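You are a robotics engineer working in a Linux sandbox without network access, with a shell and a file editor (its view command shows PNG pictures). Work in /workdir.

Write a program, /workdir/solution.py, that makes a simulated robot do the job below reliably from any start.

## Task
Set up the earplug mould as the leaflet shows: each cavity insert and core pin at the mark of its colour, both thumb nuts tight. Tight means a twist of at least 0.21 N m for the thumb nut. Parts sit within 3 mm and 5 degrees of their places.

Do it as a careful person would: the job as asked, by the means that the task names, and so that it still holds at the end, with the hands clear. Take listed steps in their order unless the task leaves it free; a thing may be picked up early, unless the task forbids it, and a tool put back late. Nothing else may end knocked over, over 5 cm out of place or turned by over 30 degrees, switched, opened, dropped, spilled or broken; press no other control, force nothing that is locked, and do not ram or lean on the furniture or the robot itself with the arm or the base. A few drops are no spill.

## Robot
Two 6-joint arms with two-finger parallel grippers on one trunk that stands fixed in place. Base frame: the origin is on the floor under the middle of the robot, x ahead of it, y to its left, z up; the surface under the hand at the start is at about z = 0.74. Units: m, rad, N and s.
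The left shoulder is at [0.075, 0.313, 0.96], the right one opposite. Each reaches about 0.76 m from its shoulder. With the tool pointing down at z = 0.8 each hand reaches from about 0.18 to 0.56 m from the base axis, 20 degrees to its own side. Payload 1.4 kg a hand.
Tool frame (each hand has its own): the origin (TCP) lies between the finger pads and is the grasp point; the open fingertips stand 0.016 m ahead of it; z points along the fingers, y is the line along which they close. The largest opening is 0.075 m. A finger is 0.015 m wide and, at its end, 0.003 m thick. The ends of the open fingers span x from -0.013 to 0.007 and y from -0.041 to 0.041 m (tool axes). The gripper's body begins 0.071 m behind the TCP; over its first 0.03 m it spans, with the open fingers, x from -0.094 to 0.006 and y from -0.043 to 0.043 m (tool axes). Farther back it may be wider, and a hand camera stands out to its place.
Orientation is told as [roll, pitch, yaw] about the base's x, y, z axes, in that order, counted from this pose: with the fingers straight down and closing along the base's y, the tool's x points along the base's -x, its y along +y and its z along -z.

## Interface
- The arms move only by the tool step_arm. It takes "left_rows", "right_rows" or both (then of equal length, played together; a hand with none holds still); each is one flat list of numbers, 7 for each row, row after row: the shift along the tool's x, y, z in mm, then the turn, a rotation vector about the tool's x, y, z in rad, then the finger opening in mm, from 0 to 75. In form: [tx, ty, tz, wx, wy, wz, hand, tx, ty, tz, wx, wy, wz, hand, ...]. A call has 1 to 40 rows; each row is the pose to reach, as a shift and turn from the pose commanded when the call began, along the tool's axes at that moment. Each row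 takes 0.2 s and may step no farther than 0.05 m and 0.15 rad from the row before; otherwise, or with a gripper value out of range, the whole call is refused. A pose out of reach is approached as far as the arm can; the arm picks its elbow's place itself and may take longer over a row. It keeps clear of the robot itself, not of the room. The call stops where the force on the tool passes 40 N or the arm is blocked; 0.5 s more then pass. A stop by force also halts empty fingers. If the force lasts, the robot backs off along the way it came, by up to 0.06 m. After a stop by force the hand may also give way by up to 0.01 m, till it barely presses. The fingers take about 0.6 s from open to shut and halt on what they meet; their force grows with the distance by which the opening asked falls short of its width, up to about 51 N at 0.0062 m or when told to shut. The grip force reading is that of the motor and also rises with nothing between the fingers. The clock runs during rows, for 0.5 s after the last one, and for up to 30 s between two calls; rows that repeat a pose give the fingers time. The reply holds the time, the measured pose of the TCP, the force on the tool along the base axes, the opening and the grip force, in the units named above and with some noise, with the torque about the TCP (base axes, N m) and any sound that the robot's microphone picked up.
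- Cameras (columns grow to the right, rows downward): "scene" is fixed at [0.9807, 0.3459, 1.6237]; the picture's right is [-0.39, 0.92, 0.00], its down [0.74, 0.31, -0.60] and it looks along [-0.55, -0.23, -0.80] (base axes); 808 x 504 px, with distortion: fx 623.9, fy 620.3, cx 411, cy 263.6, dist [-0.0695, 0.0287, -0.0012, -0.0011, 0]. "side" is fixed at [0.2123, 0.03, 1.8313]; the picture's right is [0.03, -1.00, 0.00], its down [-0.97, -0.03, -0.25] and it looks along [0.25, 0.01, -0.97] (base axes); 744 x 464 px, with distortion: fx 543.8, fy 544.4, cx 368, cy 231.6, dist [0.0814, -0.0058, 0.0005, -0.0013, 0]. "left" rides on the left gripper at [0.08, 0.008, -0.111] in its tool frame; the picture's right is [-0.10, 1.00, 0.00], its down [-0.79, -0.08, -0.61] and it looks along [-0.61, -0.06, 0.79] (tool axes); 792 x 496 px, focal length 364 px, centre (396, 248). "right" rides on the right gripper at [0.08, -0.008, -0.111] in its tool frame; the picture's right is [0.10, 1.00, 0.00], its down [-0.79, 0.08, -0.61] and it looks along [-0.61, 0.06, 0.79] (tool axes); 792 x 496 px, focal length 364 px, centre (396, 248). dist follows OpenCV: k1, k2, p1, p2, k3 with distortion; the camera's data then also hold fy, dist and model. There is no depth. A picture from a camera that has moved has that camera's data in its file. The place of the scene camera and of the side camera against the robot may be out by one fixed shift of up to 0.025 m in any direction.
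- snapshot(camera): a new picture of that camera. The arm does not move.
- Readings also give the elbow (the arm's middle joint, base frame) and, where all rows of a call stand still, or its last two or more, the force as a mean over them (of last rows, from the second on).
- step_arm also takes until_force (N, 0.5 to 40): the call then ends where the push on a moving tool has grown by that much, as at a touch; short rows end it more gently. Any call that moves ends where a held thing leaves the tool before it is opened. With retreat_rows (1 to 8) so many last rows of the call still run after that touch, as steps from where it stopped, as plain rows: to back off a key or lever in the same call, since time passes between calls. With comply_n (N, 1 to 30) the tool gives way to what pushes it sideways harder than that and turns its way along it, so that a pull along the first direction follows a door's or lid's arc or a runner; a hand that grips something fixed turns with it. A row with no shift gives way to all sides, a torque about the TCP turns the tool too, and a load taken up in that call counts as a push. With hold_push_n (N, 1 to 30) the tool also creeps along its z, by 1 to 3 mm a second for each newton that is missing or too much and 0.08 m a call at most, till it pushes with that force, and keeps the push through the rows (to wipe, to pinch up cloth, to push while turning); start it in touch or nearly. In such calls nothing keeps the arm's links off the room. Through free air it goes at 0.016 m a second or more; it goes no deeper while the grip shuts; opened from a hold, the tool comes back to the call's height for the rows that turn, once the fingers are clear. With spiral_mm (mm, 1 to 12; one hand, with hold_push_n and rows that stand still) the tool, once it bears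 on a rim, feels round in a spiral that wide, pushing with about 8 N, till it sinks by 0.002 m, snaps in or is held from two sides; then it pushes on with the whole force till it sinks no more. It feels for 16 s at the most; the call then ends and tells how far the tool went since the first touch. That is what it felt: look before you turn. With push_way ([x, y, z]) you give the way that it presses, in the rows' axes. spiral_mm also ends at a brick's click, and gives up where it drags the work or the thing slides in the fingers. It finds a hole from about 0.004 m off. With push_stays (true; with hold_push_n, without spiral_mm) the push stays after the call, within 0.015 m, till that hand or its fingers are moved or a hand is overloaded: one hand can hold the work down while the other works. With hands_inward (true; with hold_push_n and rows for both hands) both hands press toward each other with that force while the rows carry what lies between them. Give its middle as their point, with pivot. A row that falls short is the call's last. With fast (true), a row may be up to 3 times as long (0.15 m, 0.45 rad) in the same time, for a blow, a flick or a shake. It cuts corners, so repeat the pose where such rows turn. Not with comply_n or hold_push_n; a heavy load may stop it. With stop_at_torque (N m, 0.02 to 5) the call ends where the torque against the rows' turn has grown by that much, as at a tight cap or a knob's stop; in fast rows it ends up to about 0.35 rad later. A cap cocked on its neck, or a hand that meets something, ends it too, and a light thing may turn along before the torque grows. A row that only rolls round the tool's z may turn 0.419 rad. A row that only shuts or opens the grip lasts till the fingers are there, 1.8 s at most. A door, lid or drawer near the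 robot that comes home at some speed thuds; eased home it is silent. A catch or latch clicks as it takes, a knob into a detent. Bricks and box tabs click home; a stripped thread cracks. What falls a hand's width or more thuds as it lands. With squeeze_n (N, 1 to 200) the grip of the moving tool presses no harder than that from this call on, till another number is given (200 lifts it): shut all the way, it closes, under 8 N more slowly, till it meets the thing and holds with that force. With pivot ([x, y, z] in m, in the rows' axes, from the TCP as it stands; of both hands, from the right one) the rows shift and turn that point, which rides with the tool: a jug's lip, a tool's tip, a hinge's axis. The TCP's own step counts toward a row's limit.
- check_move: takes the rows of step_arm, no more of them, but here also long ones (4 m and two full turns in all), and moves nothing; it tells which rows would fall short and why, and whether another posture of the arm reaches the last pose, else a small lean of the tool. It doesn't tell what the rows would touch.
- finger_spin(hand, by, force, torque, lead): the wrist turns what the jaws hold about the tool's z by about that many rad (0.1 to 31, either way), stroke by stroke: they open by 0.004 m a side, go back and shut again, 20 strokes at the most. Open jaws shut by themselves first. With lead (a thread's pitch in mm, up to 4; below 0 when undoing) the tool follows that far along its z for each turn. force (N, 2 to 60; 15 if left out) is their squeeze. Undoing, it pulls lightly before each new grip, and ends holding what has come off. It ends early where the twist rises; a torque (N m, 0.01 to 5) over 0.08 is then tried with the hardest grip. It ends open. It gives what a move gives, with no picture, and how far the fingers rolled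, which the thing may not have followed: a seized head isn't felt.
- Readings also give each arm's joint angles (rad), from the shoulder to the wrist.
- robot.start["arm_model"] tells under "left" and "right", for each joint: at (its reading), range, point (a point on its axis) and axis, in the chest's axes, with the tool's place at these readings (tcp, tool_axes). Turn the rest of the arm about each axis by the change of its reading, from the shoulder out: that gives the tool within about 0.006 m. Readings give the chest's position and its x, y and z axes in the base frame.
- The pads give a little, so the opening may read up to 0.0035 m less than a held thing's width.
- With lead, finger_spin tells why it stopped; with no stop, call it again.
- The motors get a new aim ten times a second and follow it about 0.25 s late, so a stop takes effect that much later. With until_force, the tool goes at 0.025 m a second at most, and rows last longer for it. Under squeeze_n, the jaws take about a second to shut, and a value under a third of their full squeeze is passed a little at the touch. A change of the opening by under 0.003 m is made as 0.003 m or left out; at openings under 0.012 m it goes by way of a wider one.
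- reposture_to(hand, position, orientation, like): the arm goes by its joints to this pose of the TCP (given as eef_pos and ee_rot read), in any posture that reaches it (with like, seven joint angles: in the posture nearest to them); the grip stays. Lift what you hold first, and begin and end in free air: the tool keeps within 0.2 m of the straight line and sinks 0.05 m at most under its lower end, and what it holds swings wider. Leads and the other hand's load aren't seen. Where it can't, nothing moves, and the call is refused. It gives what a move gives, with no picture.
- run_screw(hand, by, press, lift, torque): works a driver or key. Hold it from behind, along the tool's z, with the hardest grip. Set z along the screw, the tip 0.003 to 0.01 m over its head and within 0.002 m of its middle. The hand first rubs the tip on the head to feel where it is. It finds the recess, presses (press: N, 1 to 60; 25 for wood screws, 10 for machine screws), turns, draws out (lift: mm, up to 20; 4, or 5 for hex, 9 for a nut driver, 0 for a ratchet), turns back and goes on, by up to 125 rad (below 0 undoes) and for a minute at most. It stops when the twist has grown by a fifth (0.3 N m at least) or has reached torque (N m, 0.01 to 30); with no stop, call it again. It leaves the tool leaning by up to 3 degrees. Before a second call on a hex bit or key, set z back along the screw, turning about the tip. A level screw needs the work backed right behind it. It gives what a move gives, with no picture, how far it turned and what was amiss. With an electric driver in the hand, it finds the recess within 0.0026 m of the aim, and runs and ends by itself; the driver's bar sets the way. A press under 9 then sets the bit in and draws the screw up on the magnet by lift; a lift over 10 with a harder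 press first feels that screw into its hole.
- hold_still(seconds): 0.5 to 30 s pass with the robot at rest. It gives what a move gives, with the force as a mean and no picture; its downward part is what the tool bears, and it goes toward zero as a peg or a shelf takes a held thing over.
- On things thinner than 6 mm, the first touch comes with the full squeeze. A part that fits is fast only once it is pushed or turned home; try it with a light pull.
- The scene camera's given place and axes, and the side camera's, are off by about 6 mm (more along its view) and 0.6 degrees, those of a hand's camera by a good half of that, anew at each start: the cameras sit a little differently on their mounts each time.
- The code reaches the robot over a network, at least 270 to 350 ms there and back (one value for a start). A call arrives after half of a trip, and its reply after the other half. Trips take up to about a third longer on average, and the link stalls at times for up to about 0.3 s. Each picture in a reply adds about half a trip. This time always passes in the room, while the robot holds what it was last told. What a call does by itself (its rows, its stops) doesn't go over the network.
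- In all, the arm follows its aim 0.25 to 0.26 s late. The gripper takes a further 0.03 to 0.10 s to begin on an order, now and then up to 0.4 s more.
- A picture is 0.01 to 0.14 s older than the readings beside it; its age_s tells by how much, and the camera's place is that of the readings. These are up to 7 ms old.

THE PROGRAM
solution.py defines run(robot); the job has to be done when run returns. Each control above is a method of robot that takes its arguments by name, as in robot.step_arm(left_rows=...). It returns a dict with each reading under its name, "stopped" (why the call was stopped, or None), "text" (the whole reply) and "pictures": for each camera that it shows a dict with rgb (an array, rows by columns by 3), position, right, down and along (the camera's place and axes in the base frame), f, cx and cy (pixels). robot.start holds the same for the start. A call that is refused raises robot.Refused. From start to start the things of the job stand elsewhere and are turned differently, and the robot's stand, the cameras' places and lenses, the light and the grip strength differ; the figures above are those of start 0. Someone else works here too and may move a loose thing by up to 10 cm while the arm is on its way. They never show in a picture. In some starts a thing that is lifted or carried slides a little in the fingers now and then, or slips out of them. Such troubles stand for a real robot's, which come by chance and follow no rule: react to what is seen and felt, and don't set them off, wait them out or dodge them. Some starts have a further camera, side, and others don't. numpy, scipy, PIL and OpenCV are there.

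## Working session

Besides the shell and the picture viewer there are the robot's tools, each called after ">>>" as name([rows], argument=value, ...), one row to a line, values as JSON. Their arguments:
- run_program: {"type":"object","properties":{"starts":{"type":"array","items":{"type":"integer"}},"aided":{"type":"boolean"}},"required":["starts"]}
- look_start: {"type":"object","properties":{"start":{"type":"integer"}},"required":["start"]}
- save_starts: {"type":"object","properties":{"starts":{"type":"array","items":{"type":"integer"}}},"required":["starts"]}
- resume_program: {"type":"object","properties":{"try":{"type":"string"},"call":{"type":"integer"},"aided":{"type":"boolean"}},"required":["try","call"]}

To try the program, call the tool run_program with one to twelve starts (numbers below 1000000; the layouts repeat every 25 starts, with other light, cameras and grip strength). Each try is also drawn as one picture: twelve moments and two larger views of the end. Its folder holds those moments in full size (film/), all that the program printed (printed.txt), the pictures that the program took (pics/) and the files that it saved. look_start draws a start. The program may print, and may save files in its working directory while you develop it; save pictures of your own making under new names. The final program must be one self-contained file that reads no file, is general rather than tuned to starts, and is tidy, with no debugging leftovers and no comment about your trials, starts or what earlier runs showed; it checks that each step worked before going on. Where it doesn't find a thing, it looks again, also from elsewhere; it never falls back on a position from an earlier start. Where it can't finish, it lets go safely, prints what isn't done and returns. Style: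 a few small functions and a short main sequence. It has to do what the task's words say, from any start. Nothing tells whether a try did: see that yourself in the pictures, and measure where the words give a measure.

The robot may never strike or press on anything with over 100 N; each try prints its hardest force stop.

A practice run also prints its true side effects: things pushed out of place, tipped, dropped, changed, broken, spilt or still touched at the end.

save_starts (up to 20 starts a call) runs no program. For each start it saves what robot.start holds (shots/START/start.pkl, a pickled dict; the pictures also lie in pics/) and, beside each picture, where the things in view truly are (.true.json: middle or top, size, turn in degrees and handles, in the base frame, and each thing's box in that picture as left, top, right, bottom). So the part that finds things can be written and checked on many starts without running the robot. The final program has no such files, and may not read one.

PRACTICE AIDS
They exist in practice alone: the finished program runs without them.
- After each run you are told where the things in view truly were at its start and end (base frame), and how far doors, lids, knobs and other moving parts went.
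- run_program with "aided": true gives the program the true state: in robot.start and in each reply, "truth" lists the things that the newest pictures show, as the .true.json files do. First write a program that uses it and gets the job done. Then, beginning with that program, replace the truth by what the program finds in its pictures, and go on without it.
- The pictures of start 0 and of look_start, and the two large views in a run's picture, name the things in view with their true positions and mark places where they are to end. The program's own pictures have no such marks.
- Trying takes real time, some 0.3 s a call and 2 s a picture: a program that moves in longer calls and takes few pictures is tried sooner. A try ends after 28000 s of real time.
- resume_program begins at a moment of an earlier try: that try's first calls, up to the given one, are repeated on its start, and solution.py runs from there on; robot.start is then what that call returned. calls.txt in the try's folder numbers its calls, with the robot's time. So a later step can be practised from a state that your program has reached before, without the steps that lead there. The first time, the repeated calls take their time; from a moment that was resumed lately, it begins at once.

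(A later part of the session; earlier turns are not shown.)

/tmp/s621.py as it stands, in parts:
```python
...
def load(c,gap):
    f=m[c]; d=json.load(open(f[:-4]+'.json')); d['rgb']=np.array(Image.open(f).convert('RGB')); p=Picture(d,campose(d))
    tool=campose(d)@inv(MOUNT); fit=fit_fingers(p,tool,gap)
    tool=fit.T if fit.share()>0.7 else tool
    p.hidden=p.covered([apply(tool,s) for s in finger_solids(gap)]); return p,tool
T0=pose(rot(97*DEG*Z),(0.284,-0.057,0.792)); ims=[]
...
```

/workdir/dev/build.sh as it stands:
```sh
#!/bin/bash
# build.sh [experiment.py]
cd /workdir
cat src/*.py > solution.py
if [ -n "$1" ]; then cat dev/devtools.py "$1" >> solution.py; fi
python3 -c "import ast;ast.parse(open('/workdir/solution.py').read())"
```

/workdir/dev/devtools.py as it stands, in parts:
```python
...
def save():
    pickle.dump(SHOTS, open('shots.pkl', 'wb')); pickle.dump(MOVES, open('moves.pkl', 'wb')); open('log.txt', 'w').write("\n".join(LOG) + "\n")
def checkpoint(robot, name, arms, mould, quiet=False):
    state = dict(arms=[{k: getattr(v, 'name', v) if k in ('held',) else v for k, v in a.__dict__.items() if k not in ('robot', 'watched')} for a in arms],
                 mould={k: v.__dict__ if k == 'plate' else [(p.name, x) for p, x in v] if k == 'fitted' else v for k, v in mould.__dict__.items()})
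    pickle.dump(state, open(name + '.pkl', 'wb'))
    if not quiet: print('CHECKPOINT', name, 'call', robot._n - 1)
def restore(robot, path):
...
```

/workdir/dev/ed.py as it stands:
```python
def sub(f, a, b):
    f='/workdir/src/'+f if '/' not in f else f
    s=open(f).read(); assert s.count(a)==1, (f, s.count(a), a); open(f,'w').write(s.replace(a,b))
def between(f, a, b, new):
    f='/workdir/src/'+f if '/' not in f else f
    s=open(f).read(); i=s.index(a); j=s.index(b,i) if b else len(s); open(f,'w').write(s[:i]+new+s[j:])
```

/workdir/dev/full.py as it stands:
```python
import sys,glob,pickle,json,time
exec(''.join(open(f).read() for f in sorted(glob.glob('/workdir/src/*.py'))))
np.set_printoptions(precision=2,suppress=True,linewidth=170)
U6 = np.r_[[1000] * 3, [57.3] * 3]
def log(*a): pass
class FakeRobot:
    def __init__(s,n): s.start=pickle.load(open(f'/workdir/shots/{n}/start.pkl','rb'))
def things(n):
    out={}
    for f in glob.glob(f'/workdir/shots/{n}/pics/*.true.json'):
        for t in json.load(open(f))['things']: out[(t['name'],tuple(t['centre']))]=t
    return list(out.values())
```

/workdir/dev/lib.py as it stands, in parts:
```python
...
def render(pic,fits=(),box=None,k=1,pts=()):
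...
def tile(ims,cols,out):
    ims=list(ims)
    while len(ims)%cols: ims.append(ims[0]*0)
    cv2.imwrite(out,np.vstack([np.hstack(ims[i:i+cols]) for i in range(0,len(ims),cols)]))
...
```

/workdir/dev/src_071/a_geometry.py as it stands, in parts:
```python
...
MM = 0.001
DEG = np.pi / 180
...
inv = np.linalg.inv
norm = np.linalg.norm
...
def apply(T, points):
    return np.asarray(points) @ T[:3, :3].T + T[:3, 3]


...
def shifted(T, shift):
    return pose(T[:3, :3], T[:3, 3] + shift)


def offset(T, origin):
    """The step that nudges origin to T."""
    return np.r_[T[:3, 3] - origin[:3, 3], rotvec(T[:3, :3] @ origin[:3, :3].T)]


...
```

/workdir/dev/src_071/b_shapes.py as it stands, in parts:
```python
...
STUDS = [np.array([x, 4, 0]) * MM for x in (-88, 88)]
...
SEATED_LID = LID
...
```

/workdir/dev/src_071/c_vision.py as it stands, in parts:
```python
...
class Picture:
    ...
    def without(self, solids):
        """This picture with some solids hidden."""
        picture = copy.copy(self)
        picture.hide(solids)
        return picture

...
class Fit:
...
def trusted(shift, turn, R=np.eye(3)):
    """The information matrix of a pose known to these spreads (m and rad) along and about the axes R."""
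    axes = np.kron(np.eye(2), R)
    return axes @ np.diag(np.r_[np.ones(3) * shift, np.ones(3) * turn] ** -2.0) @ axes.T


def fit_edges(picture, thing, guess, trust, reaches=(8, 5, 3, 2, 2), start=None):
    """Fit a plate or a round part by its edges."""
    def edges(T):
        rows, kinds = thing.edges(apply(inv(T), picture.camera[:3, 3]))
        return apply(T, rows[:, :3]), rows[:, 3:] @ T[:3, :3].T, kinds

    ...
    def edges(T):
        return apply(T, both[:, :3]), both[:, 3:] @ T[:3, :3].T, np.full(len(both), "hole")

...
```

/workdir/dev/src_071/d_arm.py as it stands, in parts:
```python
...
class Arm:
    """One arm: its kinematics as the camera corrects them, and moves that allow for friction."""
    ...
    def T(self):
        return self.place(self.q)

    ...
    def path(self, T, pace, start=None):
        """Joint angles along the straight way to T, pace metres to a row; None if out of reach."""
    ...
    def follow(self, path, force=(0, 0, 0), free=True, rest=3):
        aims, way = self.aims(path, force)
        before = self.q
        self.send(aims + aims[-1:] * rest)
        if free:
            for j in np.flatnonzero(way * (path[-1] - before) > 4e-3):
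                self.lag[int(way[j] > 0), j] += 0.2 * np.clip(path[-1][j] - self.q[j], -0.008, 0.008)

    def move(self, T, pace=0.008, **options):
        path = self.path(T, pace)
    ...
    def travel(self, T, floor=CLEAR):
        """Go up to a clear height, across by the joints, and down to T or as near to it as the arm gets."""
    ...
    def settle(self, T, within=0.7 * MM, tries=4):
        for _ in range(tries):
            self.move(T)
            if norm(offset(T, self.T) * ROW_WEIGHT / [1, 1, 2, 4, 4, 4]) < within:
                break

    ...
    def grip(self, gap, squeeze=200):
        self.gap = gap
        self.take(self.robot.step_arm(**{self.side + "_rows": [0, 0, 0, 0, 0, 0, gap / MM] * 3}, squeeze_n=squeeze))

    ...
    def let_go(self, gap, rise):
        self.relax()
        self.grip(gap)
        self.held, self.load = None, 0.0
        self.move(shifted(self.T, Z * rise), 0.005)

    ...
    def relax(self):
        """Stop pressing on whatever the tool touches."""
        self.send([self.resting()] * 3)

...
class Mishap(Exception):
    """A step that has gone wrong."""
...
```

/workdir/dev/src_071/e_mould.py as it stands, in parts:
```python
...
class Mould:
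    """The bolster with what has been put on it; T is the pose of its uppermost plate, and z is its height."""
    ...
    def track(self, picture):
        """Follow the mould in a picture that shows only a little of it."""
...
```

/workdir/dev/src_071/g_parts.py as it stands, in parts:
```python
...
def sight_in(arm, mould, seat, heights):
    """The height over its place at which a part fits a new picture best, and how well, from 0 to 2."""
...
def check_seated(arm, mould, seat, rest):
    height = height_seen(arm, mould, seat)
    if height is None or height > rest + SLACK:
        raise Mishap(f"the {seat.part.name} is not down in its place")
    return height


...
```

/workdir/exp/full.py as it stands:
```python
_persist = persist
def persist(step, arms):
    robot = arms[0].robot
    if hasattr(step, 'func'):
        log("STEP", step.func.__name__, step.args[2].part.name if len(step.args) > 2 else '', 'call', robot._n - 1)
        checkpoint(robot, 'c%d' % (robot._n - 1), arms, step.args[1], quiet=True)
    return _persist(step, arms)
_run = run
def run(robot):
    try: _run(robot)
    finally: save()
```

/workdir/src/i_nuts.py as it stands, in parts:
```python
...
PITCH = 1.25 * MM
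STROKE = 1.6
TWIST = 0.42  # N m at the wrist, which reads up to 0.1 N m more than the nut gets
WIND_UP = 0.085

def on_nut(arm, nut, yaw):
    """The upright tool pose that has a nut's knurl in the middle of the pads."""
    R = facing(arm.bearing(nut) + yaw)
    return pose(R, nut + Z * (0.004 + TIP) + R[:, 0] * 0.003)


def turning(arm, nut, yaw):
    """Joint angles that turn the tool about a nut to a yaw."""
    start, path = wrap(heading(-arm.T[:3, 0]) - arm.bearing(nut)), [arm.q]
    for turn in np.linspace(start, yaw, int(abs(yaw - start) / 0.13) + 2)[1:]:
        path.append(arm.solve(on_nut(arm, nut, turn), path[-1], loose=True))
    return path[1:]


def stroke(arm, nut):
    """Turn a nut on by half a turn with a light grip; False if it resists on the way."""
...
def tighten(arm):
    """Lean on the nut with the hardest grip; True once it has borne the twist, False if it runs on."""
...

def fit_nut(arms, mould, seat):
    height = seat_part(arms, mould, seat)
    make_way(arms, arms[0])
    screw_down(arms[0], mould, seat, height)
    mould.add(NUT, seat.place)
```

```bash
cd /workdir; sed -n 368,470p runs/071_start621/calls.txt | cut -c1-220; cat src/c_vision.py
```

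```text
368 775.0 s snapshot
369 777.3 s step_arm
370 779.8 s step_arm
371 780.2 s snapshot
372 782.0 s step_arm
373 783.5 s step_arm
374 786.7 s step_arm
375 787.0 s snapshot
376 792.2 s step_arm
377 792.7 s snapshot
378 795.2 s step_arm
379 797.3 s step_arm
380 797.6 s snapshot
381 799.9 s step_arm
382 802.0 s step_arm
383 802.3 s snapshot
384 804.6 s step_arm
385 806.6 s step_arm
386 807.0 s snapshot
387 809.3 s step_arm
388 811.3 s step_arm
389 811.6 s snapshot
390 813.9 s step_arm
391 816.0 s step_arm
392 816.4 s snapshot
393 818.7 s step_arm
394 820.8 s step_arm
395 821.1 s snapshot
396 823.2 s step_arm
397 825.0 s step_arm
398 825.3 s snapshot
399 827.7 s step_arm
400 829.8 s step_arm
401 830.1 s snapshot
402 832.3 s step_arm
403 834.1 s step_arm
404 834.5 s snapshot
405 836.5 s step_arm
406 838.4 s step_arm
407 838.7 s snapshot
408 840.8 s step_arm
409 842.6 s step_arm
410 843.0 s snapshot
411 845.1 s step_arm
412 847.0 s step_arm
413 847.3 s snapshot
414 849.4 s step_arm
415 851.3 s step_arm
416 851.6 s snapshot
417 854.2 s step_arm
418 856.0 s step_arm
419 856.4 s snapshot
420 858.7 s step_arm
421 860.7 s step_arm
422 861.0 s snapshot
423 863.3 s step_arm
424 865.4 s step_arm
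425 865.8 s snapshot
426 868.1 s step_arm
427 870.1 s step_arm
428 870.5 s snapshot
429 872.8 s step_arm
430 874.8 s step_arm
431 875.2 s snapshot
432 877.5 s step_arm
433 879.5 s step_arm
434 879.9 s snapshot
435 882.2 s step_arm
436 884.3 s step_arm
437 884.6 s snapshot
438 887.0 s step_arm
439 888.8 s step_arm
440 889.1 s snapshot
441 891.4 s step_arm
442 893.4 s step_arm
443 893.8 s snapshot
444 896.1 s step_arm
445 898.2 s step_arm
446 898.5 s snapshot
447 900.8 s step_arm
448 902.9 s step_arm
449 904.3 s step_arm
450 906.4 s step_arm
451 908.0 s step_arm
452 909.0 s reposture_to
453 910.7 s step_arm
454 912.4 s step_arm
455 914.4 s step_arm
456 915.5 s reposture_to
457 919.9 s step_arm
458 920.3 s snapshot
459 923.8 s step_arm
460 924.1 s snapshot
461 925.1 s snapshot
462 930.5 s step_arm
463 930.9 s snapshot
464 932.7 s step_arm
465 934.1 s step_arm
466 935.8 s step_arm
467 937.4 s step_arm
468 938.4 s reposture_to
469 939.9 s step_arm
470 941.8 s step_arm


# ---------------------------------------------------------------- pictures

class Picture:
    """A white-balanced picture of a hand camera, with the camera's pose."""

    def __init__(self, data, camera):
        rgb = data["rgb"].astype(np.float32)
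        grey = rgb.mean(axis=2)
        bright = (grey > np.median(grey)) & (rgb.max(axis=2) < 250)
        self.rgb = rgb / np.median(rgb[bright], axis=0)
        self.hsv = cv2.cvtColor(cv2.GaussianBlur(self.rgb, (0, 0), 0.7), cv2.COLOR_RGB2HSV)
        self.f, self.centre = data["f"], np.array([data["cx"], data["cy"]]) - 0.5
        self.camera, self.masks = camera, {}
        self.hidden = np.zeros(grey.shape, np.uint8)

    def mask(self, colour):
        if colour not in self.masks:
            hue, saturation, value = cv2.split(self.hsv)
            low, high = HUES[colour]
            least = 0.42 if colour in ("brass", "orange") else 0.25
            inside = ((hue - low) % 360 < high - low) & (saturation > least) & (saturation * value > 0.035)
            self.masks[colour] = inside.astype(np.float32)
        return self.masks[colour]

    def blobs(self, colour, least=12):
        """The pixels of each patch of a colour."""
        mask = cv2.morphologyEx(self.mask(colour).astype(np.uint8), cv2.MORPH_OPEN, np.ones((2, 2)))
        _, labels, stats, _ = cv2.connectedComponentsWithStats(mask)
        return [np.argwhere(labels[y:y + h, x:x + w] == i)[:, ::-1] + [x - 0.5, y - 0.5]
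                for i, (x, y, w, h, area) in enumerate(stats) if i and area >= least]

    def spots(self):
        """About where the coloured things are that stand on the bench."""
        return [self.on_level(blob.mean(axis=0), TABLE + 0.026) for c in HUES for blob in self.blobs(c, 40)]

    def project(self, points):
        q = (points - self.camera[:3, 3]) @ self.camera[:3, :3]
        return self.f * q[..., :2] / np.maximum(q[..., 2:], 0.01) + self.centre

    def ray(self, pixel):
        return unit(self.camera[:3, :3] @ np.r_[(pixel - self.centre) / self.f, 1])

    def on_level(self, pixel, z):
        ray = self.ray(pixel)
        return self.camera[:3, 3] + ray * (z - self.camera[2, 3]) / min(ray[2], -0.05)

    def covered(self, solids):
        """What the hand and these convex solids hide."""
        hidden = self.hidden.copy()
        for solid in solids:
            hull = cv2.convexHull(np.round(self.project(solid)).astype(np.int32))
            cv2.fillConvexPoly(hidden, hull, 1)
            cv2.polylines(hidden, [hull], True, 1, 4)
        return hidden

    def hide(self, solids):
        self.hidden = self.covered(solids)

    def without(self, solids):
        """This picture with some solids hidden."""
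        picture = copy.copy(self)
        picture.hide(solids)
        return picture

    def shows(self, pixels, hidden):
        size = np.array(hidden.shape[::-1])
        inside = np.all((pixels > 3) & (pixels < size - 4), axis=-1)
        cells = np.clip(np.round(pixels).astype(int), 0, size - 1)
        return inside & (hidden[cells[..., 1], cells[..., 0]] == 0)

    def tinted(self, part, T):
        """The share of a part's colours that the picture shows, were the part at pose T."""
        shown = []
        for colour, points in part.tints.items():
            pixels = self.project(apply(T, points))
            column, row = np.round(pixels[self.shows(pixels, self.hidden)]).astype(int).T
            shown += list(self.mask(colour)[row, column])
        return sum(shown) / max(len(shown), 4)

    def find_edges(self, pixels, outward, kinds, reach):
        """How far outward each expected edge truly lies, and whether it was found."""
        steps = np.arange(-reach - 2, reach + 2.1, 0.5)
        grid = pixels[:, None] + steps[:, None] * outward[:, None]
        along = (outward[:, ::-1] * [1, -1])[:, None]

        def scan(image):
            return sum(cv2.remap(image, (grid + k * along).astype(np.float32), None, cv2.INTER_LINEAR,
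                                 borderMode=cv2.BORDER_REPLICATE) for k in (-0.8, 0, 0.8)) / 3

        colour = scan(self.rgb)
        change = colour[:, 5:-3] - colour[:, 3:-5]
        strength = norm(change, axis=2)
        score = strength / np.sqrt(norm(colour[:, 4:-4], axis=2) + 0.1)
        for kind in set(kinds):
            rows = kinds == kind
            if kind in HUES:
                inside = scan(self.mask(kind))[rows]
                score[rows] *= np.clip(inside[:, :-8] - inside[:, 8:], 0, 1) ** 2
            elif kind == "hole":
                score[rows] *= change[rows].sum(axis=2) > 0
        score[:, 1:-1] *= (strength[:, 1:-1] >= strength[:, :-2]) & (strength[:, 1:-1] >= strength[:, 2:])
        score *= 1 - 0.5 * (steps[4:-4] / reach) ** 2
        best = score[:, 1:-1].argmax(axis=1) + 1
        rows = np.arange(len(best))
        a, b, c = (strength[rows, best + k] for k in (-1, 0, 1))
        peak = np.clip((a - c) / np.minimum(a - 2 * b + c, -1e-9), -1, 1)
        return steps[4:-4][best] + 0.25 * peak, score[rows, best] > 0.025


class Fit:
    """A thing's pose, moved from a guess until its edges lie on those of a picture.

    edges(T) gives the edge points and their kinds at pose T; trust is the information
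    matrix of the guess, and sharpness that of the picture alone.
    """

    def __init__(self, picture, guess, trust, edges, hidden, reaches=(8, 5, 3, 2, 2), start=None):
        self.T = guess if start is None else start
        for reach in reaches:
            points, directions, self.kinds = edges(self.T)
            pixels = picture.project(points)
            outward = unit(picture.project(points + 1e-4 * directions) - pixels)[:, ::-1] * [-1, 1]
            self.visible = picture.shows(pixels, hidden)
            shift, found = picture.find_edges(pixels, outward, self.kinds, reach)
            used = (found & self.visible) * np.where(self.kinds == "rim", 0.3, 1.0)
            self.seen = pixels + shift[:, None] * outward
            own = apply(inv(self.T), points)
            for width in (reach / 2, reach / 4, reach / 5):
                points = apply(self.T, own)
                pixels = picture.project(points)
                miss = np.sum((self.seen - pixels) * outward, axis=1)
                slope = np.stack([np.sum((picture.project(points + 1e-5 * e) - pixels) * outward, axis=1)
                                  for e in np.eye(3)], axis=1) / 1e-5
                J = np.c_[slope, np.cross(points - self.T[:3, 3], slope)]
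                weighted = J.T * used / (1 + (miss / width) ** 2) / 0.7 ** 2
                self.sharpness = weighted @ J
                pull = weighted @ miss - trust @ offset(self.T, guess)
                self.T = nudged(self.T, np.linalg.solve(self.sharpness + trust, pull))
        self.miss = np.where(found & self.visible, miss, 9)
        self.agrees = np.abs(self.miss) < 0.9
        self.trust = inv(inv(trust + self.sharpness / 4) + inv(trusted(0.6 * MM, 0.4 * DEG)))

    def share(self, kinds=None):
        """The share of the visible edge points that the picture bears out."""
        rows = self.kinds != "rim" if kinds is None else np.isin(self.kinds, kinds)
        return self.agrees[rows].sum() / max(self.visible[rows].sum(), 8)


def trusted(shift, turn, R=np.eye(3)):
    """The information matrix of a pose known to these spreads (m and rad) along and about the axes R."""
    axes = np.kron(np.eye(2), R)
    return axes @ np.diag(np.r_[np.ones(3) * shift, np.ones(3) * turn] ** -2.0) @ axes.T


def fit_edges(picture, thing, guess, trust, reaches=(8, 5, 3, 2, 2), start=None):
    """Fit a plate or a round part by its edges."""
    def edges(T):
        rows, kinds = thing.edges(apply(inv(T), picture.camera[:3, 3]))
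        return apply(T, rows[:, :3]), rows[:, 3:] @ T[:3, :3].T, kinds

    return Fit(picture, guess, trust, edges, picture.hidden, reaches, start)


def on_bench(point):
    return 0.1 < point[0] < 0.69 and abs(point[1]) < 0.7 and -0.025 < point[2] - TABLE < 0.09


def plate_guesses(picture, plate, z):
    """Level poses at which a plate's marks would lie on patches of their colours."""
    spots = {c: [picture.on_level(b.mean(axis=0), z) for b in picture.blobs(c)] for c in COLOURS}
    guesses = []
    for first, second in itertools.combinations(COLOURS, 2):
        for a, b in itertools.product(spots[first], spots[second]):
            scale = norm(b - a) / (ROW[second] - ROW[first])
            if 0.75 < scale < 1.3 and on_bench(a):
                expected = {c: a + unit(b - a) * scale * (ROW[c] - ROW[first]) for c in COLOURS}
                votes = sum(any(norm(s - expected[c]) < 6 * MM for s in spots[c]) for c in COLOURS)
                R = rot(heading(b - a) * Z)
                eye = picture.camera[:3, 3]
                guesses.append((votes, pose(R, eye + (a - eye) / scale - R @ plate.marks[first])))
    distinct = []
    for _, T in sorted(guesses, key=lambda g: -g[0]):
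        if all(norm(T[:3, 3] - other[:3, 3]) > 12 * MM for other in distinct):
            distinct.append(T)
    return [T @ pose(p=-Y * aside * MM) for aside in (0, 8, 16, 24) for T in distinct[:5]]


def find_plate(picture, plate, z, expected=None):
    """The best fit of a plate in the picture, or None; it lies no farther than a hand's length from expected."""
    trust, best = trusted(0.02, 4 * DEG), None
    guesses = plate_guesses(picture, plate, z)
    if expected is not None:
        guesses = [T for T in [expected] + guesses if norm(offset(T, expected)[:2]) < 0.16]
    for guess in guesses:
        fit = fit_edges(picture, plate, guess, trust)
        fit = fit_edges(picture, plate, fit.T, trust, (3, 2, 2))
        marks, holes = fit.share(COLOURS), fit.share(["hole", "edge"])
        sound = (min(marks, holes) > 0.55 and marks + holes > 1.33 and fit.agrees.sum() > 60
                 and abs(fit.T[2, 3] - z) < 0.045 and angle_between(fit.T[:3, 2], Z) < 14 * DEG)
        if sound and (best is None or fit.agrees.sum() > best.agrees.sum()):
            best = fit
        if best and best.share() > 0.8:
            break
    return best


def finger_solids(gap):
    return [(bulk + Y * gap / 2) * [1, side, 1] for bulk in FINGER_BULK for side in (-1, 1)]


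def fit_fingers(picture, tool, gap):
    """Where the fingers truly are before the camera."""
    outline = np.vstack([line(*edge) for edge in FINGER_OUTLINE]) + np.r_[Y * gap / 2, 0, 0, 0]
    both = np.vstack([outline * [1, 1, 1, -1, -1, -1], outline * [1, -1, 1, 1, -1, 1]])

    def edges(T):
        return apply(T, both[:, :3]), both[:, 3:] @ T[:3, :3].T, np.full(len(both), "hole")

    return Fit(picture, tool, trusted(5 * MM, 1e-4), edges, np.zeros_like(picture.hidden), (24, 16, 10, 5, 3, 2))


def fit_patch(picture, part, guess, trust, reaches=(8, 5, 3)):
    """A rough fit of a round part by the outline of its colour."""
    def edges(T):
        points = apply(T, part.patch)
        pixels = picture.project(points)
        ring = cv2.convexHull(pixels.astype(np.float32), clockwise=True, returnPoints=False)[:, 0]
        ring = np.r_[ring, ring[0]]
        run = np.r_[0, np.cumsum(norm(np.diff(pixels[ring], axis=0), axis=1))]
        at = (np.arange(40) + 0.5) / 40 * run[-1]

        def outline(where):
            return np.stack([np.interp(where, run, points[ring, k], period=run[-1]) for k in range(3)], axis=1)

        return outline(at), unit(outline(at + 1) - outline(at - 1)), np.full(len(at), part.colour)

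    return Fit(picture, guess, trust, edges, picture.hidden, reaches)


def fit_round(picture, part, guess, trust):
    return fit_edges(picture, part, guess, trust, (3, 2, 2), fit_patch(picture, part, guess, trust).T)


def overlap(picture, part, T, outline):
    """How well a part's colour at pose T covers an outline, from 0 to 1."""
    hull = cv2.convexHull(picture.project(apply(T, part.patch)).astype(np.float32))
    common = cv2.intersectConvexConvex(outline, hull)[0]
    return common / (cv2.contourArea(outline) + cv2.contourArea(hull) - common)


def resting(picture, part, outline, R, z):
    """The pose, turned by R and resting at height z, that puts a part's colour behind an outline."""
    T = pose(R, Z * (z - part.lowest(pose(R))))
    middle = apply(T, part.middle)
    centre = (outline[:, 0].min(axis=0) + outline[:, 0].max(axis=0)) / 2
    return shifted(T, picture.on_level(centre, middle[2]) - middle)


def by_sight(picture, T, depth, turn):
    """The trust in a pose that is known along the line of sight to within depth, and less well across it."""
    return trusted([3 * MM, 3 * MM, depth], turn, swing(Z, unit(T[:3, 3] - picture.camera[:3, 3])))


def fit_resting(picture, part, outline, T):
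    """A round part's pose from a rough guess, with the share and the number of its edge points that are seen."""
    shown, turn = part.loose(T), 0.3 * DEG if abs(T[2, 2]) > 0.99 else 7 * DEG
    for _ in range(2):
        fit = fit_round(picture, shown, T, trusted(np.array([8, 8, 3]) * MM, turn))
        T = fit.T
    sound = fit.share() > 0.62 and overlap(picture, shown, T, outline) > 0.65
    if T[2, 2] > np.cos((13 if part.sleeve else 7) * DEG):
        T = pose(p=apply(T, part.middle) - part.middle)
    return T, sound * (fit.share() + fit.share(["edge", "rim"])) / 2, fit.agrees.sum()


def find_rounds(picture, part, likely, levels):
    """The poses of such parts, the surest first; likely is their expected stance.

    They rest on one of the levels, each given by its height and a test of its extent.
    """
    found = []
    for blob in picture.blobs(part.colour, 60):
        if not picture.shows(blob, picture.hidden).all():
            continue
        outline, fits = cv2.convexHull(blob.astype(np.float32)), []
        for stances, count, credit in ([likely], 2, 0.1), ([UPSIDE_DOWN], 2, 0.0), (STANCES, 10, 0.0):
            guesses = [(resting(picture, part.loose(R), outline, R, z), spans) for R in stances for z, spans in levels]
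            guesses = [(overlap(picture, part.loose(T), T, outline), T) for T, spans in guesses if spans(T[:3, 3])]
            for cover, guess in sorted(guesses, key=lambda guess: -guess[0])[:count]:
                if cover > 0.55:
                    T, share, points = fit_resting(picture, part, outline, guess)
                    fits.append((share + credit + 0.004 * points, share + credit, T))
        merit, score, T = max(fits, key=lambda fit: fit[0], default=(0, 0, None))
        log("   blob", len(blob), round(score, 2), T is not None and np.r_[T[:3, 3] * 1000, T[:3, 2]])
        if score > 0.8:
            found.append((merit, T))
    return [T for _, T in sorted(found, key=lambda fit: -fit[0])]
```

```bash
cd /workdir; cat > exp/upto.py <<'EOT'
_steps = steps
def steps(arms, mould):
    return list(_steps(arms, mould))[:9]
_screw = screw_down
def screw_down(arm, mould, seat, height):
    log("SCREW", height, 'call', arm.robot._n - 1, 'lag', arm.lag * 1000)
    checkpoint(arm.robot, 's%d' % (arm.robot._n - 1), ARMS, mould, quiet=True)
    return _screw(arm, mould, seat, height)
ARMS = []
_ainit = Arm.__init__
def ainit(self, *a):
    _ainit(self, *a); ARMS.append(self)
Arm.__init__ = ainit
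EOT
cat exp/full.py exp/upto.py > /tmp/e.py; dev/build.sh /tmp/e.py
ls runs/*/moves.pkl | wc -l
python3 - <<'EOT'
import pickle,glob,numpy as np
np.set_printoptions(precision=1,suppress=True,linewidth=170)
LAG = np.array([[-12, -29, -21, -14, -16, -14], [12, 21, 15, 14, 16, 14]])
rows=[]
for f in sorted(glob.glob('runs/0[5-7]*/moves.pkl')):
    M=pickle.load(open(f,'rb'))
    for side in ('left','right'):
        L=np.array([m['lag'] for m in M if m['side']==side])*1000
        if len(L)>30: rows.append((f,side,(L-LAG).min(0),(L-LAG).max(0),(L-LAG)[-1]))
lo=np.array([r[2] for r in rows]);hi=np.array([r[3] for r in rows]);last=np.array([r[4] for r in rows])
print(len(rows))
for n,a in (('lo',lo),('hi',hi),('last',last)):
    print(n); 
    for p in (0,5,50,95,100): print(p,np.percentile(a,p,axis=0).ravel())
EOT
```

```text
125
83
lo
0 [ -4.2 -10.8 -13.5 -11.   -4.9  -9.   -4.2  -5.9 -12.5  -6.8  -3.6  -6.4]
5 [-1.9 -9.2 -6.1 -8.1 -2.8 -3.8 -3.2 -4.6 -8.9 -5.2 -3.3 -3.7]
50 [ 0.  -6.  -1.9 -4.4 -0.6 -0.3 -1.6 -0.6 -3.7 -2.3 -1.2 -1.1]
95 [ 0.  -1.5  0.  -0.6  0.   0.  -0.   0.  -1.6  0.   0.   0. ]
100 [ 0.3  0.3  1.4  0.   1.7  0.   0.   2.8 -0.6  1.9  1.6  0. ]
hi
0 [-0.9 -3.2 -0.3 -1.2 -0.8 -0.3 -0.5  0.4 -3.1 -0.1  0.  -1. ]
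5 [0.  0.  0.5 0.  0.  0.  0.  2.2 0.  0.  0.  0. ]
50 [0.6 0.9 3.  2.1 0.7 0.6 0.  4.8 1.8 1.9 0.6 0.2]
95 [2.4 3.8 6.  8.  3.1 3.6 1.7 9.2 5.7 5.8 3.  2.9]
100 [ 4.2  5.8  7.8  9.9  6.4  5.5  4.4 13.7  8.5 12.3  8.   4.3]
last
0 [ -3.4 -10.1 -12.9  -9.7  -4.9  -9.   -4.2  -5.9 -12.5  -5.9  -3.4  -6.4]
5 [-1.4 -7.9 -4.1 -6.3 -2.8 -3.6 -2.9 -1.9 -6.7 -3.5 -2.7 -3.5]
50 [ 0.2 -2.9  0.5 -2.  -0.4 -0.  -1.2  1.9 -1.4  0.4 -0.5 -0.7]
95 [1.9 2.4 4.3 4.1 2.5 2.5 1.7 6.8 4.4 4.7 2.4 2.1]
100 [ 4.   3.7  7.8  9.9  4.6  3.4  4.4 13.7  8.5  7.8  8.   4.1]
```

>>> run_program(starts=[621])

```text
start 621: the program ran to its end; ended at 1054 s after 515 calls; force stops 0; side effects: none; picture: runs/073_start621/film.png
truly, at the start (base frame, m): mould bolster middle [0.498, 0.105, 0.773], turned 37.0 degrees; cavity insert middle [0.449, 0.308, 0.758], turned -90.0 degrees; core pin middle [0.569, 0.293, 0.764], turned -90.0 degrees; cavity insert middle [0.448, 0.404, 0.758], turned -90.0 degrees; core pin middle [0.524, 0.292, 0.764], turned -90.0 degrees; cavity insert middle [0.449, 0.26, 0.758], turned -90.0 degrees; core pin middle [0.569, 0.373, 0.764], turned -90.0 degrees; cavity insert middle [0.449, 0.356, 0.758], turned -90.0 degrees; core pin middle [0.524, 0.372, 0.764], turned -90.0 degrees; mould lid plate middle [0.561, -0.159, 0.761], turned -85.0 degrees; filling nozzle middle [0.461, -0.167, 0.76], turned -85.0 degrees; thumb nut middle [0.457, -0.107, 0.752], turned -85.0 degrees; thumb nut middle [0.452, -0.239, 0.752], turned -50.0 degrees; plate tray middle [0.511, -0.163, 0.748], turned -85.0 degrees; insert tray middle [0.504, 0.332, 0.754], turned -90.0 degrees
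truly, at the end (base frame, m): mould bolster middle [0.291, -0.053, 0.773], turned 94.0 degrees; cavity insert middle [0.297, -0.101, 0.768], turned -120.0 degrees; core pin middle [0.569, 0.293, 0.764], turned -90.0 degrees; cavity insert middle [0.294, -0.07, 0.768], turned 178.0 degrees; core pin middle [0.524, 0.292, 0.764], turned -90.0 degrees; cavity insert middle [0.292, -0.037, 0.768], turned -169.0 degrees; core pin middle [0.569, 0.373, 0.764], turned -90.0 degrees; cavity insert middle [0.289, -0.006, 0.768], turned 179.0 degrees; core pin middle [0.524, 0.372, 0.764], turned -90.0 degrees; mould lid plate middle [0.287, -0.054, 0.787], turned 95.0 degrees; filling nozzle middle [0.461, -0.167, 0.76], turned -85.0 degrees; thumb nut middle [0.294, -0.141, 0.8], turned -111.0 degrees; thumb nut middle [0.452, -0.239, 0.752], turned -50.0 degrees; insert tray middle [0.504, 0.332, 0.754], turned -90.0 degrees; plate tray middle [0.511, -0.163, 0.748], turned -85.0 degrees
thumb nut tight: the wrist reads 0.52 N m
the mould is set up
```

```bash
cd /workdir; cp dev/final_071.py solution.py; grep -n -A75 "SCREW" runs/073_start621/log.txt | cut -c1-200 | head -120; grep -c . runs/073_start621/log.txt
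```

```text
275:[101] SCREW 0.00676729395813247 call 323 lag [[-11.51 -28.96 -20.24 -10.38 -16.27 -12.78]
276- [ 11.66  22.67  11.13  10.97  16.    14.  ]]
277-[102]    track [-0.05  0.55 -0.09  0.13 -0.35  0.03] 1.0 74
278-[102]  seated [7.52 1.8 ]
279-[103]    track [ 0.4   0.19 -0.04  0.08 -0.21 -0.05] 1.0 37
280-[103]  seated [8.17 1.13]
281-[103]   gripped 0.0273
282-[103]    twist 0.1 27.3
283-[103]    twist 0.15 27.3
284-[103]    twist 0.07 27.3
285-[103]    twist 0.07 27.3
286-[103]    twist 0.07 27.3
287-[103]    twist 0.14 27.3
288-[103]    twist 0.1 27.3
289-[103]    twist 0.15 27.3
290-[104]    track [ 0.17 -0.16 -0.09  0.17 -0.13 -0.32] 1.0 45
291-[104]  seated [7.36 1.28]
292-[104]   gripped 0.0273
293-[104]    twist 0.1 27.3
294-[104]    twist 0.08 27.3
295-[104]    twist 0.06 27.3
296-[104]    twist 0.06 27.3
297-[104]    twist 0.11 27.3
298-[104]    twist 0.07 27.3
299-[104]    twist 0.04 27.3
300-[104]    twist 0.14 27.3
301-[105]    track [ 0.16  0.27  0.24  0.01 -0.08  0.01] 1.0 41
302-[105]  seated [6.51 1.44]
303-[105]   gripped 0.0269
304-[105]    twist 0.09 26.9
305-[105]    twist 0.08 26.9
306-[105]    twist 0.09 26.9
307-[105]    twist 0.06 26.9
308-[105]    twist 0.1 26.9
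309-[105]    twist 0.08 26.9
310-[105]    twist 0.1 26.9
311-[105]    twist 0.12 26.9
312-[106]    track [-0.18 -0.05  0.2   0.03 -0.02  0.01] 1.0 41
313-[106]  seated [5.87 1.44]
314-[106]   gripped 0.0269
315-[106]    twist 0.11 26.9
316-[106]    twist 0.09 26.9
317-[106]    twist 0.07 26.9
318-[106]    twist 0.08 26.9
319-[106]    twist 0.07 26.9
320-[106]    twist 0.09 26.9
321-[106]    twist 0.11 26.9
322-[106]    twist 0.12 26.9
323-[107]    track [-0.08 -0.17 -0.36  0.03 -0.03 -0.  ] 1.0 44
324-[107]  seated [5.5  1.38]
325-[107]   gripped 0.0265
326-[107]    twist 0.07 26.5
327-[107]    twist 0.07 26.5
328-[107]    twist 0.07 26.5
329-[107]    twist 0.06 26.5
330-[107]    twist 0.06 26.5
331-[107]    twist 0.09 26.5
332-[107]    twist 0.12 26.5
333-[107]    twist 0.08 26.5
334-[108]    track [ 0.01  0.09  0.17 -0.05  0.05 -0.07] 1.0 41
335-[108]  seated [4.89 1.34]
336-[108]   gripped 0.0265
337-[108]    twist 0.07 26.5
338-[108]    twist 0.08 26.5
339-[108]    twist 0.07 26.5
340-[108]    twist 0.05 26.5
341-[108]    twist 0.06 26.5
342-[108]    twist 0.05 26.5
343-[108]    twist 0.07 26.5
344-[108]    twist 0.09 26.5
345-[109]    track [ 0.12  0.17  0.17 -0.02 -0.03  0.07] 1.0 42
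346-[109]  seated [4.05 1.42]
347-[109]   gripped 0.0269
348-[109]    twist 0.03 26.5
349-[109]    twist 0.07 26.5
350-[109]    twist 0.03 26.5
421
```

```bash
cd /workdir; ls -t dev/*.py | head -5; ls -t /tmp/*.py | head -5; cat dev/lib.py; cat $(ls -t /tmp/*.py | sed -n 2p) | head -70; ls runs/071_start621/pics | sed -n 1,400p | grep -E "^(37|38|40|44|46)" | tr '\n' ' '
```

```text
dev/sheet.py
dev/final_071.py
dev/final_068.py
dev/ends.py
dev/meas.py
/tmp/e.py
/tmp/s621.py
/tmp/thr2.py
/tmp/thr.py
/tmp/s502.py
import sys,glob,pickle,json,time
exec(''.join(open(f).read() for f in sorted(glob.glob('/workdir/src/*.py'))))
np.set_printoptions(precision=3,suppress=True,linewidth=170)
def campose(pic): return pose(Rotation.from_matrix(np.array([pic['right'],pic['down'],pic['along']]).T).as_matrix(),pic['position'])
def read_pose(r,side): return pose(Rotation.from_euler('xyz',r[side+'_ee_rot']).as_matrix()@DOWN,r[side+'_eef_pos'])
def render(pic,fits=(),box=None,k=1,pts=()):
    a=(np.clip(pic.rgb*.65,0,1)**.7*255).astype(np.uint8)[...,::-1]
    x0,y0,x1,y1=box or (0,0,792,496)
    a=cv2.resize(a[y0:y1,x0:x1],None,fx=k,fy=k,interpolation=cv2.INTER_CUBIC).copy()
    def dot(u,c): cv2.circle(a,tuple(np.clip(np.round((u-[x0,y0]+.5)*k-.5),-9e3,9e3).astype(int).tolist()),1 if k>1.5 else 0,c,-1)
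    for f in fits:
        if f is None: continue
        for u,v,g in zip(f.seen,f.visible,f.agrees):
            if v: dot(u,(0,255,0) if g else (0,0,255))
    for P in pts:
        for u in pic.project(P): dot(u,(0,255,255))
    return a
def tile(ims,cols,out):
    ims=list(ims)
    while len(ims)%cols: ims.append(ims[0]*0)
    cv2.imwrite(out,np.vstack([np.hstack(ims[i:i+cols]) for i in range(0,len(ims),cols)]))
U6 = np.r_[[1000] * 3, [57.3] * 3]
def log(*a): pass
class FakeRobot:
    def __init__(s,n): s.start=pickle.load(open(f'/workdir/shots/{n}/start.pkl','rb'))
def things(n):
    out={}
    for f in glob.glob(f'/workdir/shots/{n}/pics/*.true.json'):
        for t in json.load(open(f))['things']: out[(t['name'],tuple(t['centre']))]=t
    return list(out.values())
exec(open('/workdir/dev/lib.py').read())
from PIL import Image
r='/workdir/runs/071_start621'
calls=[l.split() for l in open(r+'/calls.txt')]
snaps=[int(c[0]) for c in calls if c[-1]=='snapshot']
ps=sorted([p for p in glob.glob(r+'/pics/*.png') if not p.split('/')[-1].startswith('000')],key=lambda f:int(f.split('/')[-1].split('_')[0]))
m=dict(zip(snaps,ps))
MOUNT=pose(Rotation.from_matrix(np.array([[0.1,1,0],[-0.79,0.08,-0.61],[-0.61,0.06,0.79]]).T).as_matrix(),(0.08,-0.008,-0.111))
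def load(c,gap):
    f=m[c]; d=json.load(open(f[:-4]+'.json')); d['rgb']=np.array(Image.open(f).convert('RGB')); p=Picture(d,campose(d))
    tool=campose(d)@inv(MOUNT); fit=fit_fingers(p,tool,gap)
    tool=fit.T if fit.share()>0.7 else tool
    p.hidden=p.covered([apply(tool,s) for s in finger_solids(gap)]); return p,tool
T0=pose(rot(97*DEG*Z),(0.284,-0.057,0.792)); ims=[]
col=np.vstack([NUT.body+STUDS[0]*X,NUT.body+STUDS[0]*X+Z*0.014])
for c,gap in ((375,.0343),(377,.0433),(380,.0433),(404,.0433),(419,.0433),(446,.0433),(460,.052),(463,.0433)):
    p,tool=load(c,gap); best=None
    for dx,dy,dz in itertools.product((-12,-6,0,6,12),(-12,-6,0,6,12),(-6,0,6)):
        g=shifted(T0,np.array([dx,dy,dz])*MM); q=p.without([apply(g,col)])
        f=fit_edges(q,SEATED_LID,g,trusted(8*MM,3*DEG),(12,8,5,3,2,2))
        if best is None or f.agrees.sum()>best.agrees.sum(): best=f
    nut=apply(best.T,STUDS[0]*X+Z*0.012)
    print(c,'share',round(best.share(),2),best.agrees.sum(),'stud',nut*1000,'in tool',apply(inv(tool),nut)*1000,'tilt',rotvec(swing(Z,best.T[:3,2]))[:2]/DEG)
    ims.append(render(p,[best],(220,60,700,380),0.83))
tile(ims,4,'/workdir/view/sheet.png')
374_right.json 374_right.png 387_right.json 387_right.png 389_right.json 389_right.png 401_right.json 401_right.png 403_right.json 403_right.png 406_right.json 406_right.png 408_right.json 408_right.png 442_right.json 442_right.png 445_right.json 445_right.png 448_right.json 448_right.png 461_right.json 461_right.png 464_right.json 464_right.png 467_right.json 467_right.png 
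```

```bash
cd /workdir; cat > /tmp/s621b.py <<'EOT'
exec(open('/tmp/s621.py').read().split("for c,gap in")[0])
def log(*a): print(*a)
def best_fit(p):
    best=None
    for dx,dy,dz in itertools.product((-12,-6,0,6,12),(-12,-6,0,6,12),(-6,0,6)):
        g=shifted(T0,np.array([dx,dy,dz])*MM); q=p.without([apply(g,col)])
        f=fit_edges(q,SEATED_LID,g,trusted(8*MM,3*DEG),(12,8,5,3,2,2))
        if best is None or f.agrees.sum()>best.agrees.sum(): best=f
    return best
p,tool=load(375,.0343); b=best_fit(p)
mo=Mould(); mo.plate=SEATED_LID; mo.T=b.T; mo.z=b.T[2,3]; mo.trust=b.trust
print(b.T[:3,3],b.T[:3,2])
for c in (377,380,383,386,389,392,395,398,401,404,407,410,413,416,419,422,446):
    p,tool=load(c,.0433)
    ok=mo.track(p.without([apply(mo.T,col)]))
    nut=apply(mo.T,STUDS[0]*X+Z*0.012)
    print(c,ok,'stud',nut*1000,'in tool',apply(inv(tool),nut)*1000,'tool',tool[:3,3]*1000)
    if c<392: ims.append(render(p,[],(220,60,700,380),0.83,[apply(mo.T,col),apply(mo.T,SEATED_LID.edges(np.array([0,0,1.]))[0][:,:3])]))
tile(ims,3,'/workdir/view/sheet.png')
EOT
python3 /tmp/s621b.py
```

```text
[ 0.282 -0.061  0.792] [0.023 0.029 0.999]
   narrow 0.33 1.0
   track [-2.277 -0.925 -0.567  0.628 -0.695  0.119] 1.0 73
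377 True stud [ 293.65  -148.889  805.336] in tool [-3.797 -5.615 44.01 ] tool [ 292.307 -153.487  849.606]
   track [ 1.157 -0.096 -0.697  0.376 -0.06  -0.247] 1.0 61
380 True stud [ 294.418 -149.129  804.083] in tool [-3.661 -9.19  31.423] tool [ 289.928 -155.874  836.014]
   track [-0.034 -0.218 -0.024  0.136 -0.055 -0.128] 1.0 63
383 True stud [ 294.178 -149.405  803.865] in tool [-3.816 -9.096 31.652] tool [ 289.939 -156.21   836.035]
   track [-0.127  0.054  0.03   0.046 -0.043  0.   ] 1.0 60
386 True stud [ 294.041 -149.362  803.836] in tool [-3.983 -9.029 31.643] tool [ 289.97  -156.256  836.   ]
   track [ 0.156 -0.008 -0.023  0.032 -0.01  -0.032] 1.0 59
389 True stud [ 294.146 -149.384  803.766] in tool [-4.144 -8.989 31.704] tool [ 290.235 -156.373  836.   ]
   track [-0.072 -0.093 -0.001 -0.029  0.016  0.002] 1.0 60
392 True stud [ 294.081 -149.47   803.805] in tool [-4.135 -8.904 31.504] tool [ 290.241 -156.387  835.841]
   track [-0.506 -0.542 -0.748  0.058  0.058 -0.071] 1.0 61
395 True stud [ 293.48  -150.04   802.956] in tool [-3.863 -8.652 30.983] tool [ 289.829 -156.553  834.484]
   track [ 0.138  0.538  0.568 -0.011 -0.118  0.159] 1.0 57
398 True stud [ 293.832 -149.465  803.567] in tool [-4.129 -8.82  31.461] tool [ 290.105 -156.397  835.547]
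   narrow 0.76 1.0
   track [-0.936 -1.163 -2.251 -0.219  0.221 -0.087] 1.0 60
401 True stud [ 292.814 -150.599  801.599] in tool [-3.831 -8.57  31.114] tool [ 289.276 -156.961  833.272]
   track [-0.317 -0.129 -0.002  0.043 -0.06   0.032] 1.0 55
404 True stud [ 292.533 -150.73   801.546] in tool [-3.626 -8.361 30.831] tool [ 288.917 -156.857  832.898]
   track [ 0.12  -0.278 -0.225  0.021  0.015 -0.046] 1.0 56
407 True stud [ 292.586 -151.023  801.285] in tool [-3.536 -8.161 30.691] tool [ 288.906 -157.092  832.441]
   track [-0.142 -0.112 -0.117  0.001 -0.023 -0.008] 1.0 52
410 True stud [ 292.427 -151.137  801.172] in tool [-3.587 -8.076 30.649] tool [ 288.838 -157.208  832.28 ]
   track [-0.853 -1.055 -0.334  0.134  0.051 -0.117] 0.88 49
413 True stud [ 291.408 -152.247  800.624] in tool [-3.527 -7.914 30.421] tool [ 287.944 -158.14   831.508]
   track [-0.575 -0.668 -0.338  0.067 -0.006  0.008] 0.91 51
416 True stud [ 290.845 -152.928  800.186] in tool [-3.626 -7.861 30.546] tool [ 287.465 -158.873  831.19 ]
   narrow 0.05 0.89
   track [ 2.321  4.959  3.841 -0.146 -0.205  0.423] 0.89 62
419 True stud [ 293.762 -147.842  804.294] in tool [-5.706 11.256 38.626] tool [ 304.77  -145.917  843.363]
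   track [ 0.649 -1.929 -0.044  0.253 -0.182 -0.453] 0.95 61
422 True stud [ 293.684 -149.928  803.906] in tool [-4.523 10.706 33.967] tool [ 303.572 -145.785  838.169]
   narrow 0.53 0.9
   track [-1.505 -2.344 -1.097 -0.203 -0.128  0.059] 0.9 63
446 True stud [ 292.241 -152.214  803.147] in tool [-3.916 10.488 32.934] tool [ 302.334 -148.787  836.258]
```

```bash
cd /workdir; cat dev/ed.py; cat > /tmp/p.py <<'EOT'
exec(open('/workdir/dev/ed.py').read())
sub('d_arm.py','''                self.lag[int(way[j] > 0), j] += 0.2 * np.clip(path[-1][j] - self.q[j], -0.008, 0.008)
''','''                self.lag[int(way[j] > 0), j] += 0.2 * np.clip(path[-1][j] - self.q[j], -0.008, 0.008)
            self.lag = np.clip(self.lag, LAG - 0.012, LAG + 0.012)  # an obstacle must not pass for friction
''')
sub('i_nuts.py','''STROKE = 1.6
''','''STROKE = 1.6
SPREAD = 0.056
''')
s=open('/workdir/src/i_nuts.py').read()
a=s.index('def screw_down'); b=s.index('def fit_nut')
s=s[:a]+'''def line_up(arm, nut):
    """Bring the open fingers to where they begin a stroke on a nut."""
    tool = on_nut(arm, nut, STROKE)
    if norm(offset(tool, arm.T)[:3]) > 1.5 * MM:
        arm.settle(tool, MM, 3)
    log("   line up", offset(tool, arm.T)[:3] * 1000)
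    if norm(offset(tool, arm.T)[:3]) > 6 * MM:
        raise Mishap("the fingers do not get round the thumb nut")


def screw_down(arm, mould, seat, height):
    """Run a nut that stands at a height on its stud down to the lid, and tighten it."""
    arm.gap = SPREAD
    arm.travel(shifted(on_nut(arm, apply(mould.T, seat.place), STROKE), Z * 0.04))
    for rise in (0.018, 0):
        sight_in(arm, mould, seat, [height])
        line_up(arm, apply(mould.T, seat.place + Z * (height + rise)))
    for _ in range(22):
        height += np.clip(sight_in(arm, mould, seat, [height])[0] - height, -0.7 * MM, 0.7 * MM)
        nut = apply(mould.T, seat.place + Z * height)
        line_up(arm, nut)
        if (not stroke(arm, nut) or height < MM) and tighten(arm):
            arm.let_go(SPREAD, 0.04)
            return check_seated(arm, mould, seat, 0)
        arm.relax()
        arm.grip(SPREAD)
        arm.follow(turning(arm, nut, STROKE), free=False, rest=2)
        height = max(height - PITCH / 2, 0)
    raise Mishap("the thumb nut does not come tight")


'''+s[b:]
open('/workdir/src/i_nuts.py','w').write(s)
EOT
python3 /tmp/p.py; diff -r src dev/src_071; cat exp/drop.py
```

```text
def sub(f, a, b):
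    f='/workdir/src/'+f if '/' not in f else f
    s=open(f).read(); assert s.count(a)==1, (f, s.count(a), a); open(f,'w').write(s.replace(a,b))
def between(f, a, b, new):
    f='/workdir/src/'+f if '/' not in f else f
    s=open(f).read(); i=s.index(a); j=s.index(b,i) if b else len(s); open(f,'w').write(s[:i]+new+s[j:])
diff -r src/d_arm.py dev/src_071/d_arm.py
185d184
<             self.lag = np.clip(self.lag, LAG - 0.012, LAG + 0.012)  # an obstacle must not pass for friction
diff -r src/i_nuts.py dev/src_071/i_nuts.py
7d6
< SPREAD = 0.056
60,69d58
< def line_up(arm, nut):
<     """Bring the open fingers to where they begin a stroke on a nut."""
<     tool = on_nut(arm, nut, STROKE)
<     if norm(offset(tool, arm.T)[:3]) > 1.5 * MM:
<         arm.settle(tool, MM, 3)
<     log("   line up", offset(tool, arm.T)[:3] * 1000)
<     if norm(offset(tool, arm.T)[:3]) > 6 * MM:
<         raise Mishap("the fingers do not get round the thumb nut")
< 
< 
72,77c61,63
<     arm.gap = SPREAD
<     arm.travel(shifted(on_nut(arm, apply(mould.T, seat.place), STROKE), Z * 0.04))
<     for rise in (0.018, 0):
<         sight_in(arm, mould, seat, [height])
<         line_up(arm, apply(mould.T, seat.place + Z * (height + rise)))
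<     for _ in range(22):
---
>     arm.gap = 0.044
>     arm.travel(shifted(on_nut(arm, apply(mould.T, seat.place), STROKE), Z * 0.035))
>     for _ in range(24):
80c66,70
<         line_up(arm, nut)
---
>         miss = norm(offset(on_nut(arm, nut, STROKE), arm.T)[:3])
>         if miss > 1.5 * MM:
>             arm.settle(on_nut(arm, nut, STROKE), MM, 2)
>         if miss > 0.01:
>             continue
82c72
<             arm.let_go(SPREAD, 0.04)
---
>             arm.let_go(0.044, 0.04)
85c75
<         arm.grip(SPREAD)
---
>         arm.grip(0.044)
exec(open('/workdir/exp/full.py').read())
# deliberate drops, to practise the recovery: the fingers open for a moment during a carry
PLAN = __PLAN__
_follow2 = Arm.follow
STATE = dict(count={}, done=set())
def follow_drop(self, path, force=(0, 0, 0), free=True, **k):
    name = getattr(self.held, 'name', None)
    if name in PLAN and name not in STATE['done']:
        n = STATE['count'][name] = STATE['count'].get(name, -1) + 1
        if n == int(PLAN[name]):
            STATE['done'].add(name)
            cut = max(1, int(len(path) * (PLAN[name] % 1)))
            _follow2(self, path[:cut], force, False, rest=0)
            log("DROP", name, self.T[:3, 3] * 1000)
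            self.grip(OPEN); self.grip(0)
            raise Mishap("dropped on purpose")
    return _follow2(self, path, force, free, **k)
Arm.follow = follow_drop
```

```bash
cd /workdir; cat > exp/nutblock.py <<'EOT'
_line_up = line_up
COUNT = [0]
def line_up(arm, nut):
    COUNT[0] += 1
    if COUNT[0] <= 2:
        nut = nut + on_nut(arm, nut, STROKE)[:3, 1] * 0.021
    return _line_up(arm, nut)
def run(robot):
    try:
        arms, mould = restore(robot, '/workdir/runs/073_start621/s323.pkl')
        work = list(steps(arms, mould))
        work[8][1].args[2].tries = 1
        for name, step in work[8:10]:
            print(name, persist(step, arms))
    finally: save()
EOT
cat exp/full.py exp/nutblock.py > /tmp/e.py; dev/build.sh /tmp/e.py; ls runs/073_start621/
```

```text
c0.pkl
c106.pkl
c14.pkl
c142.pkl
c176.pkl
c209.pkl
c250.pkl
c285.pkl
c29.pkl
calls.txt
film
film.png
log.txt
moves.pkl
pics
printed.txt
s323.pkl
shots.pkl
solution.py
```

>>> resume_program(try="073_start621", call=323)

```text
start 621: the program ran to its end; ended at 1593 s after 467 calls; force stops 0; side effects: none; picture: runs/074_start621/film.png
truly, at the start (base frame, m): mould bolster middle [0.498, 0.105, 0.773], turned 37.0 degrees; cavity insert middle [0.449, 0.308, 0.758], turned -90.0 degrees; core pin middle [0.569, 0.293, 0.764], turned -90.0 degrees; cavity insert middle [0.448, 0.404, 0.758], turned -90.0 degrees; core pin middle [0.524, 0.292, 0.764], turned -90.0 degrees; cavity insert middle [0.449, 0.26, 0.758], turned -90.0 degrees; core pin middle [0.569, 0.373, 0.764], turned -90.0 degrees; cavity insert middle [0.449, 0.356, 0.758], turned -90.0 degrees; core pin middle [0.524, 0.372, 0.764], turned -90.0 degrees; mould lid plate middle [0.561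, -0.159, 0.761], turned -85.0 degrees; filling nozzle middle [0.461, -0.167, 0.76], turned -85.0 degrees; thumb nut middle [0.457, -0.107, 0.752], turned -85.0 degrees; thumb nut middle [0.452, -0.239, 0.752], turned -50.0 degrees; plate tray middle [0.511, -0.163, 0.748], turned -85.0 degrees; insert tray middle [0.504, 0.332, 0.754], turned -90.0 degrees
truly, at the end (base frame, m): mould bolster middle [0.291, -0.053, 0.773], turned 94.0 degrees; cavity insert middle [0.297, -0.101, 0.768], turned -120.0 degrees; core pin middle [0.569, 0.293, 0.764], turned -90.0 degrees; cavity insert middle [0.294, -0.07, 0.768], turned 178.0 degrees; core pin middle [0.524, 0.292, 0.764], turned -90.0 degrees; cavity insert middle [0.292, -0.037, 0.768], turned -169.0 degrees; core pin middle [0.569, 0.373, 0.764], turned -90.0 degrees; cavity insert middle [0.289, -0.006, 0.768], turned 179.0 degrees; core pin middle [0.524, 0.372, 0.764], turned -90.0 degrees; mould lid plate middle [0.287, -0.054, 0.787], turned 95.0 degrees; filling nozzle middle [0.461, -0.167, 0.76], turned -85.0 degrees; thumb nut middle [0.294, -0.141, 0.8], turned -111.0 degrees; thumb nut middle [0.28, 0.034, 0.8], turned -32.0 degrees; plate tray middle [0.511, -0.163, 0.748], turned -85.0 degrees; insert tray middle [0.504, 0.332, 0.754], turned -90.0 degrees
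trouble: the fingers do not get round the thumb nut
thumb nut tight: the wrist reads 0.48 N m
first thumb nut True
thumb nut tight: the wrist reads 0.50 N m
second thumb nut True
```

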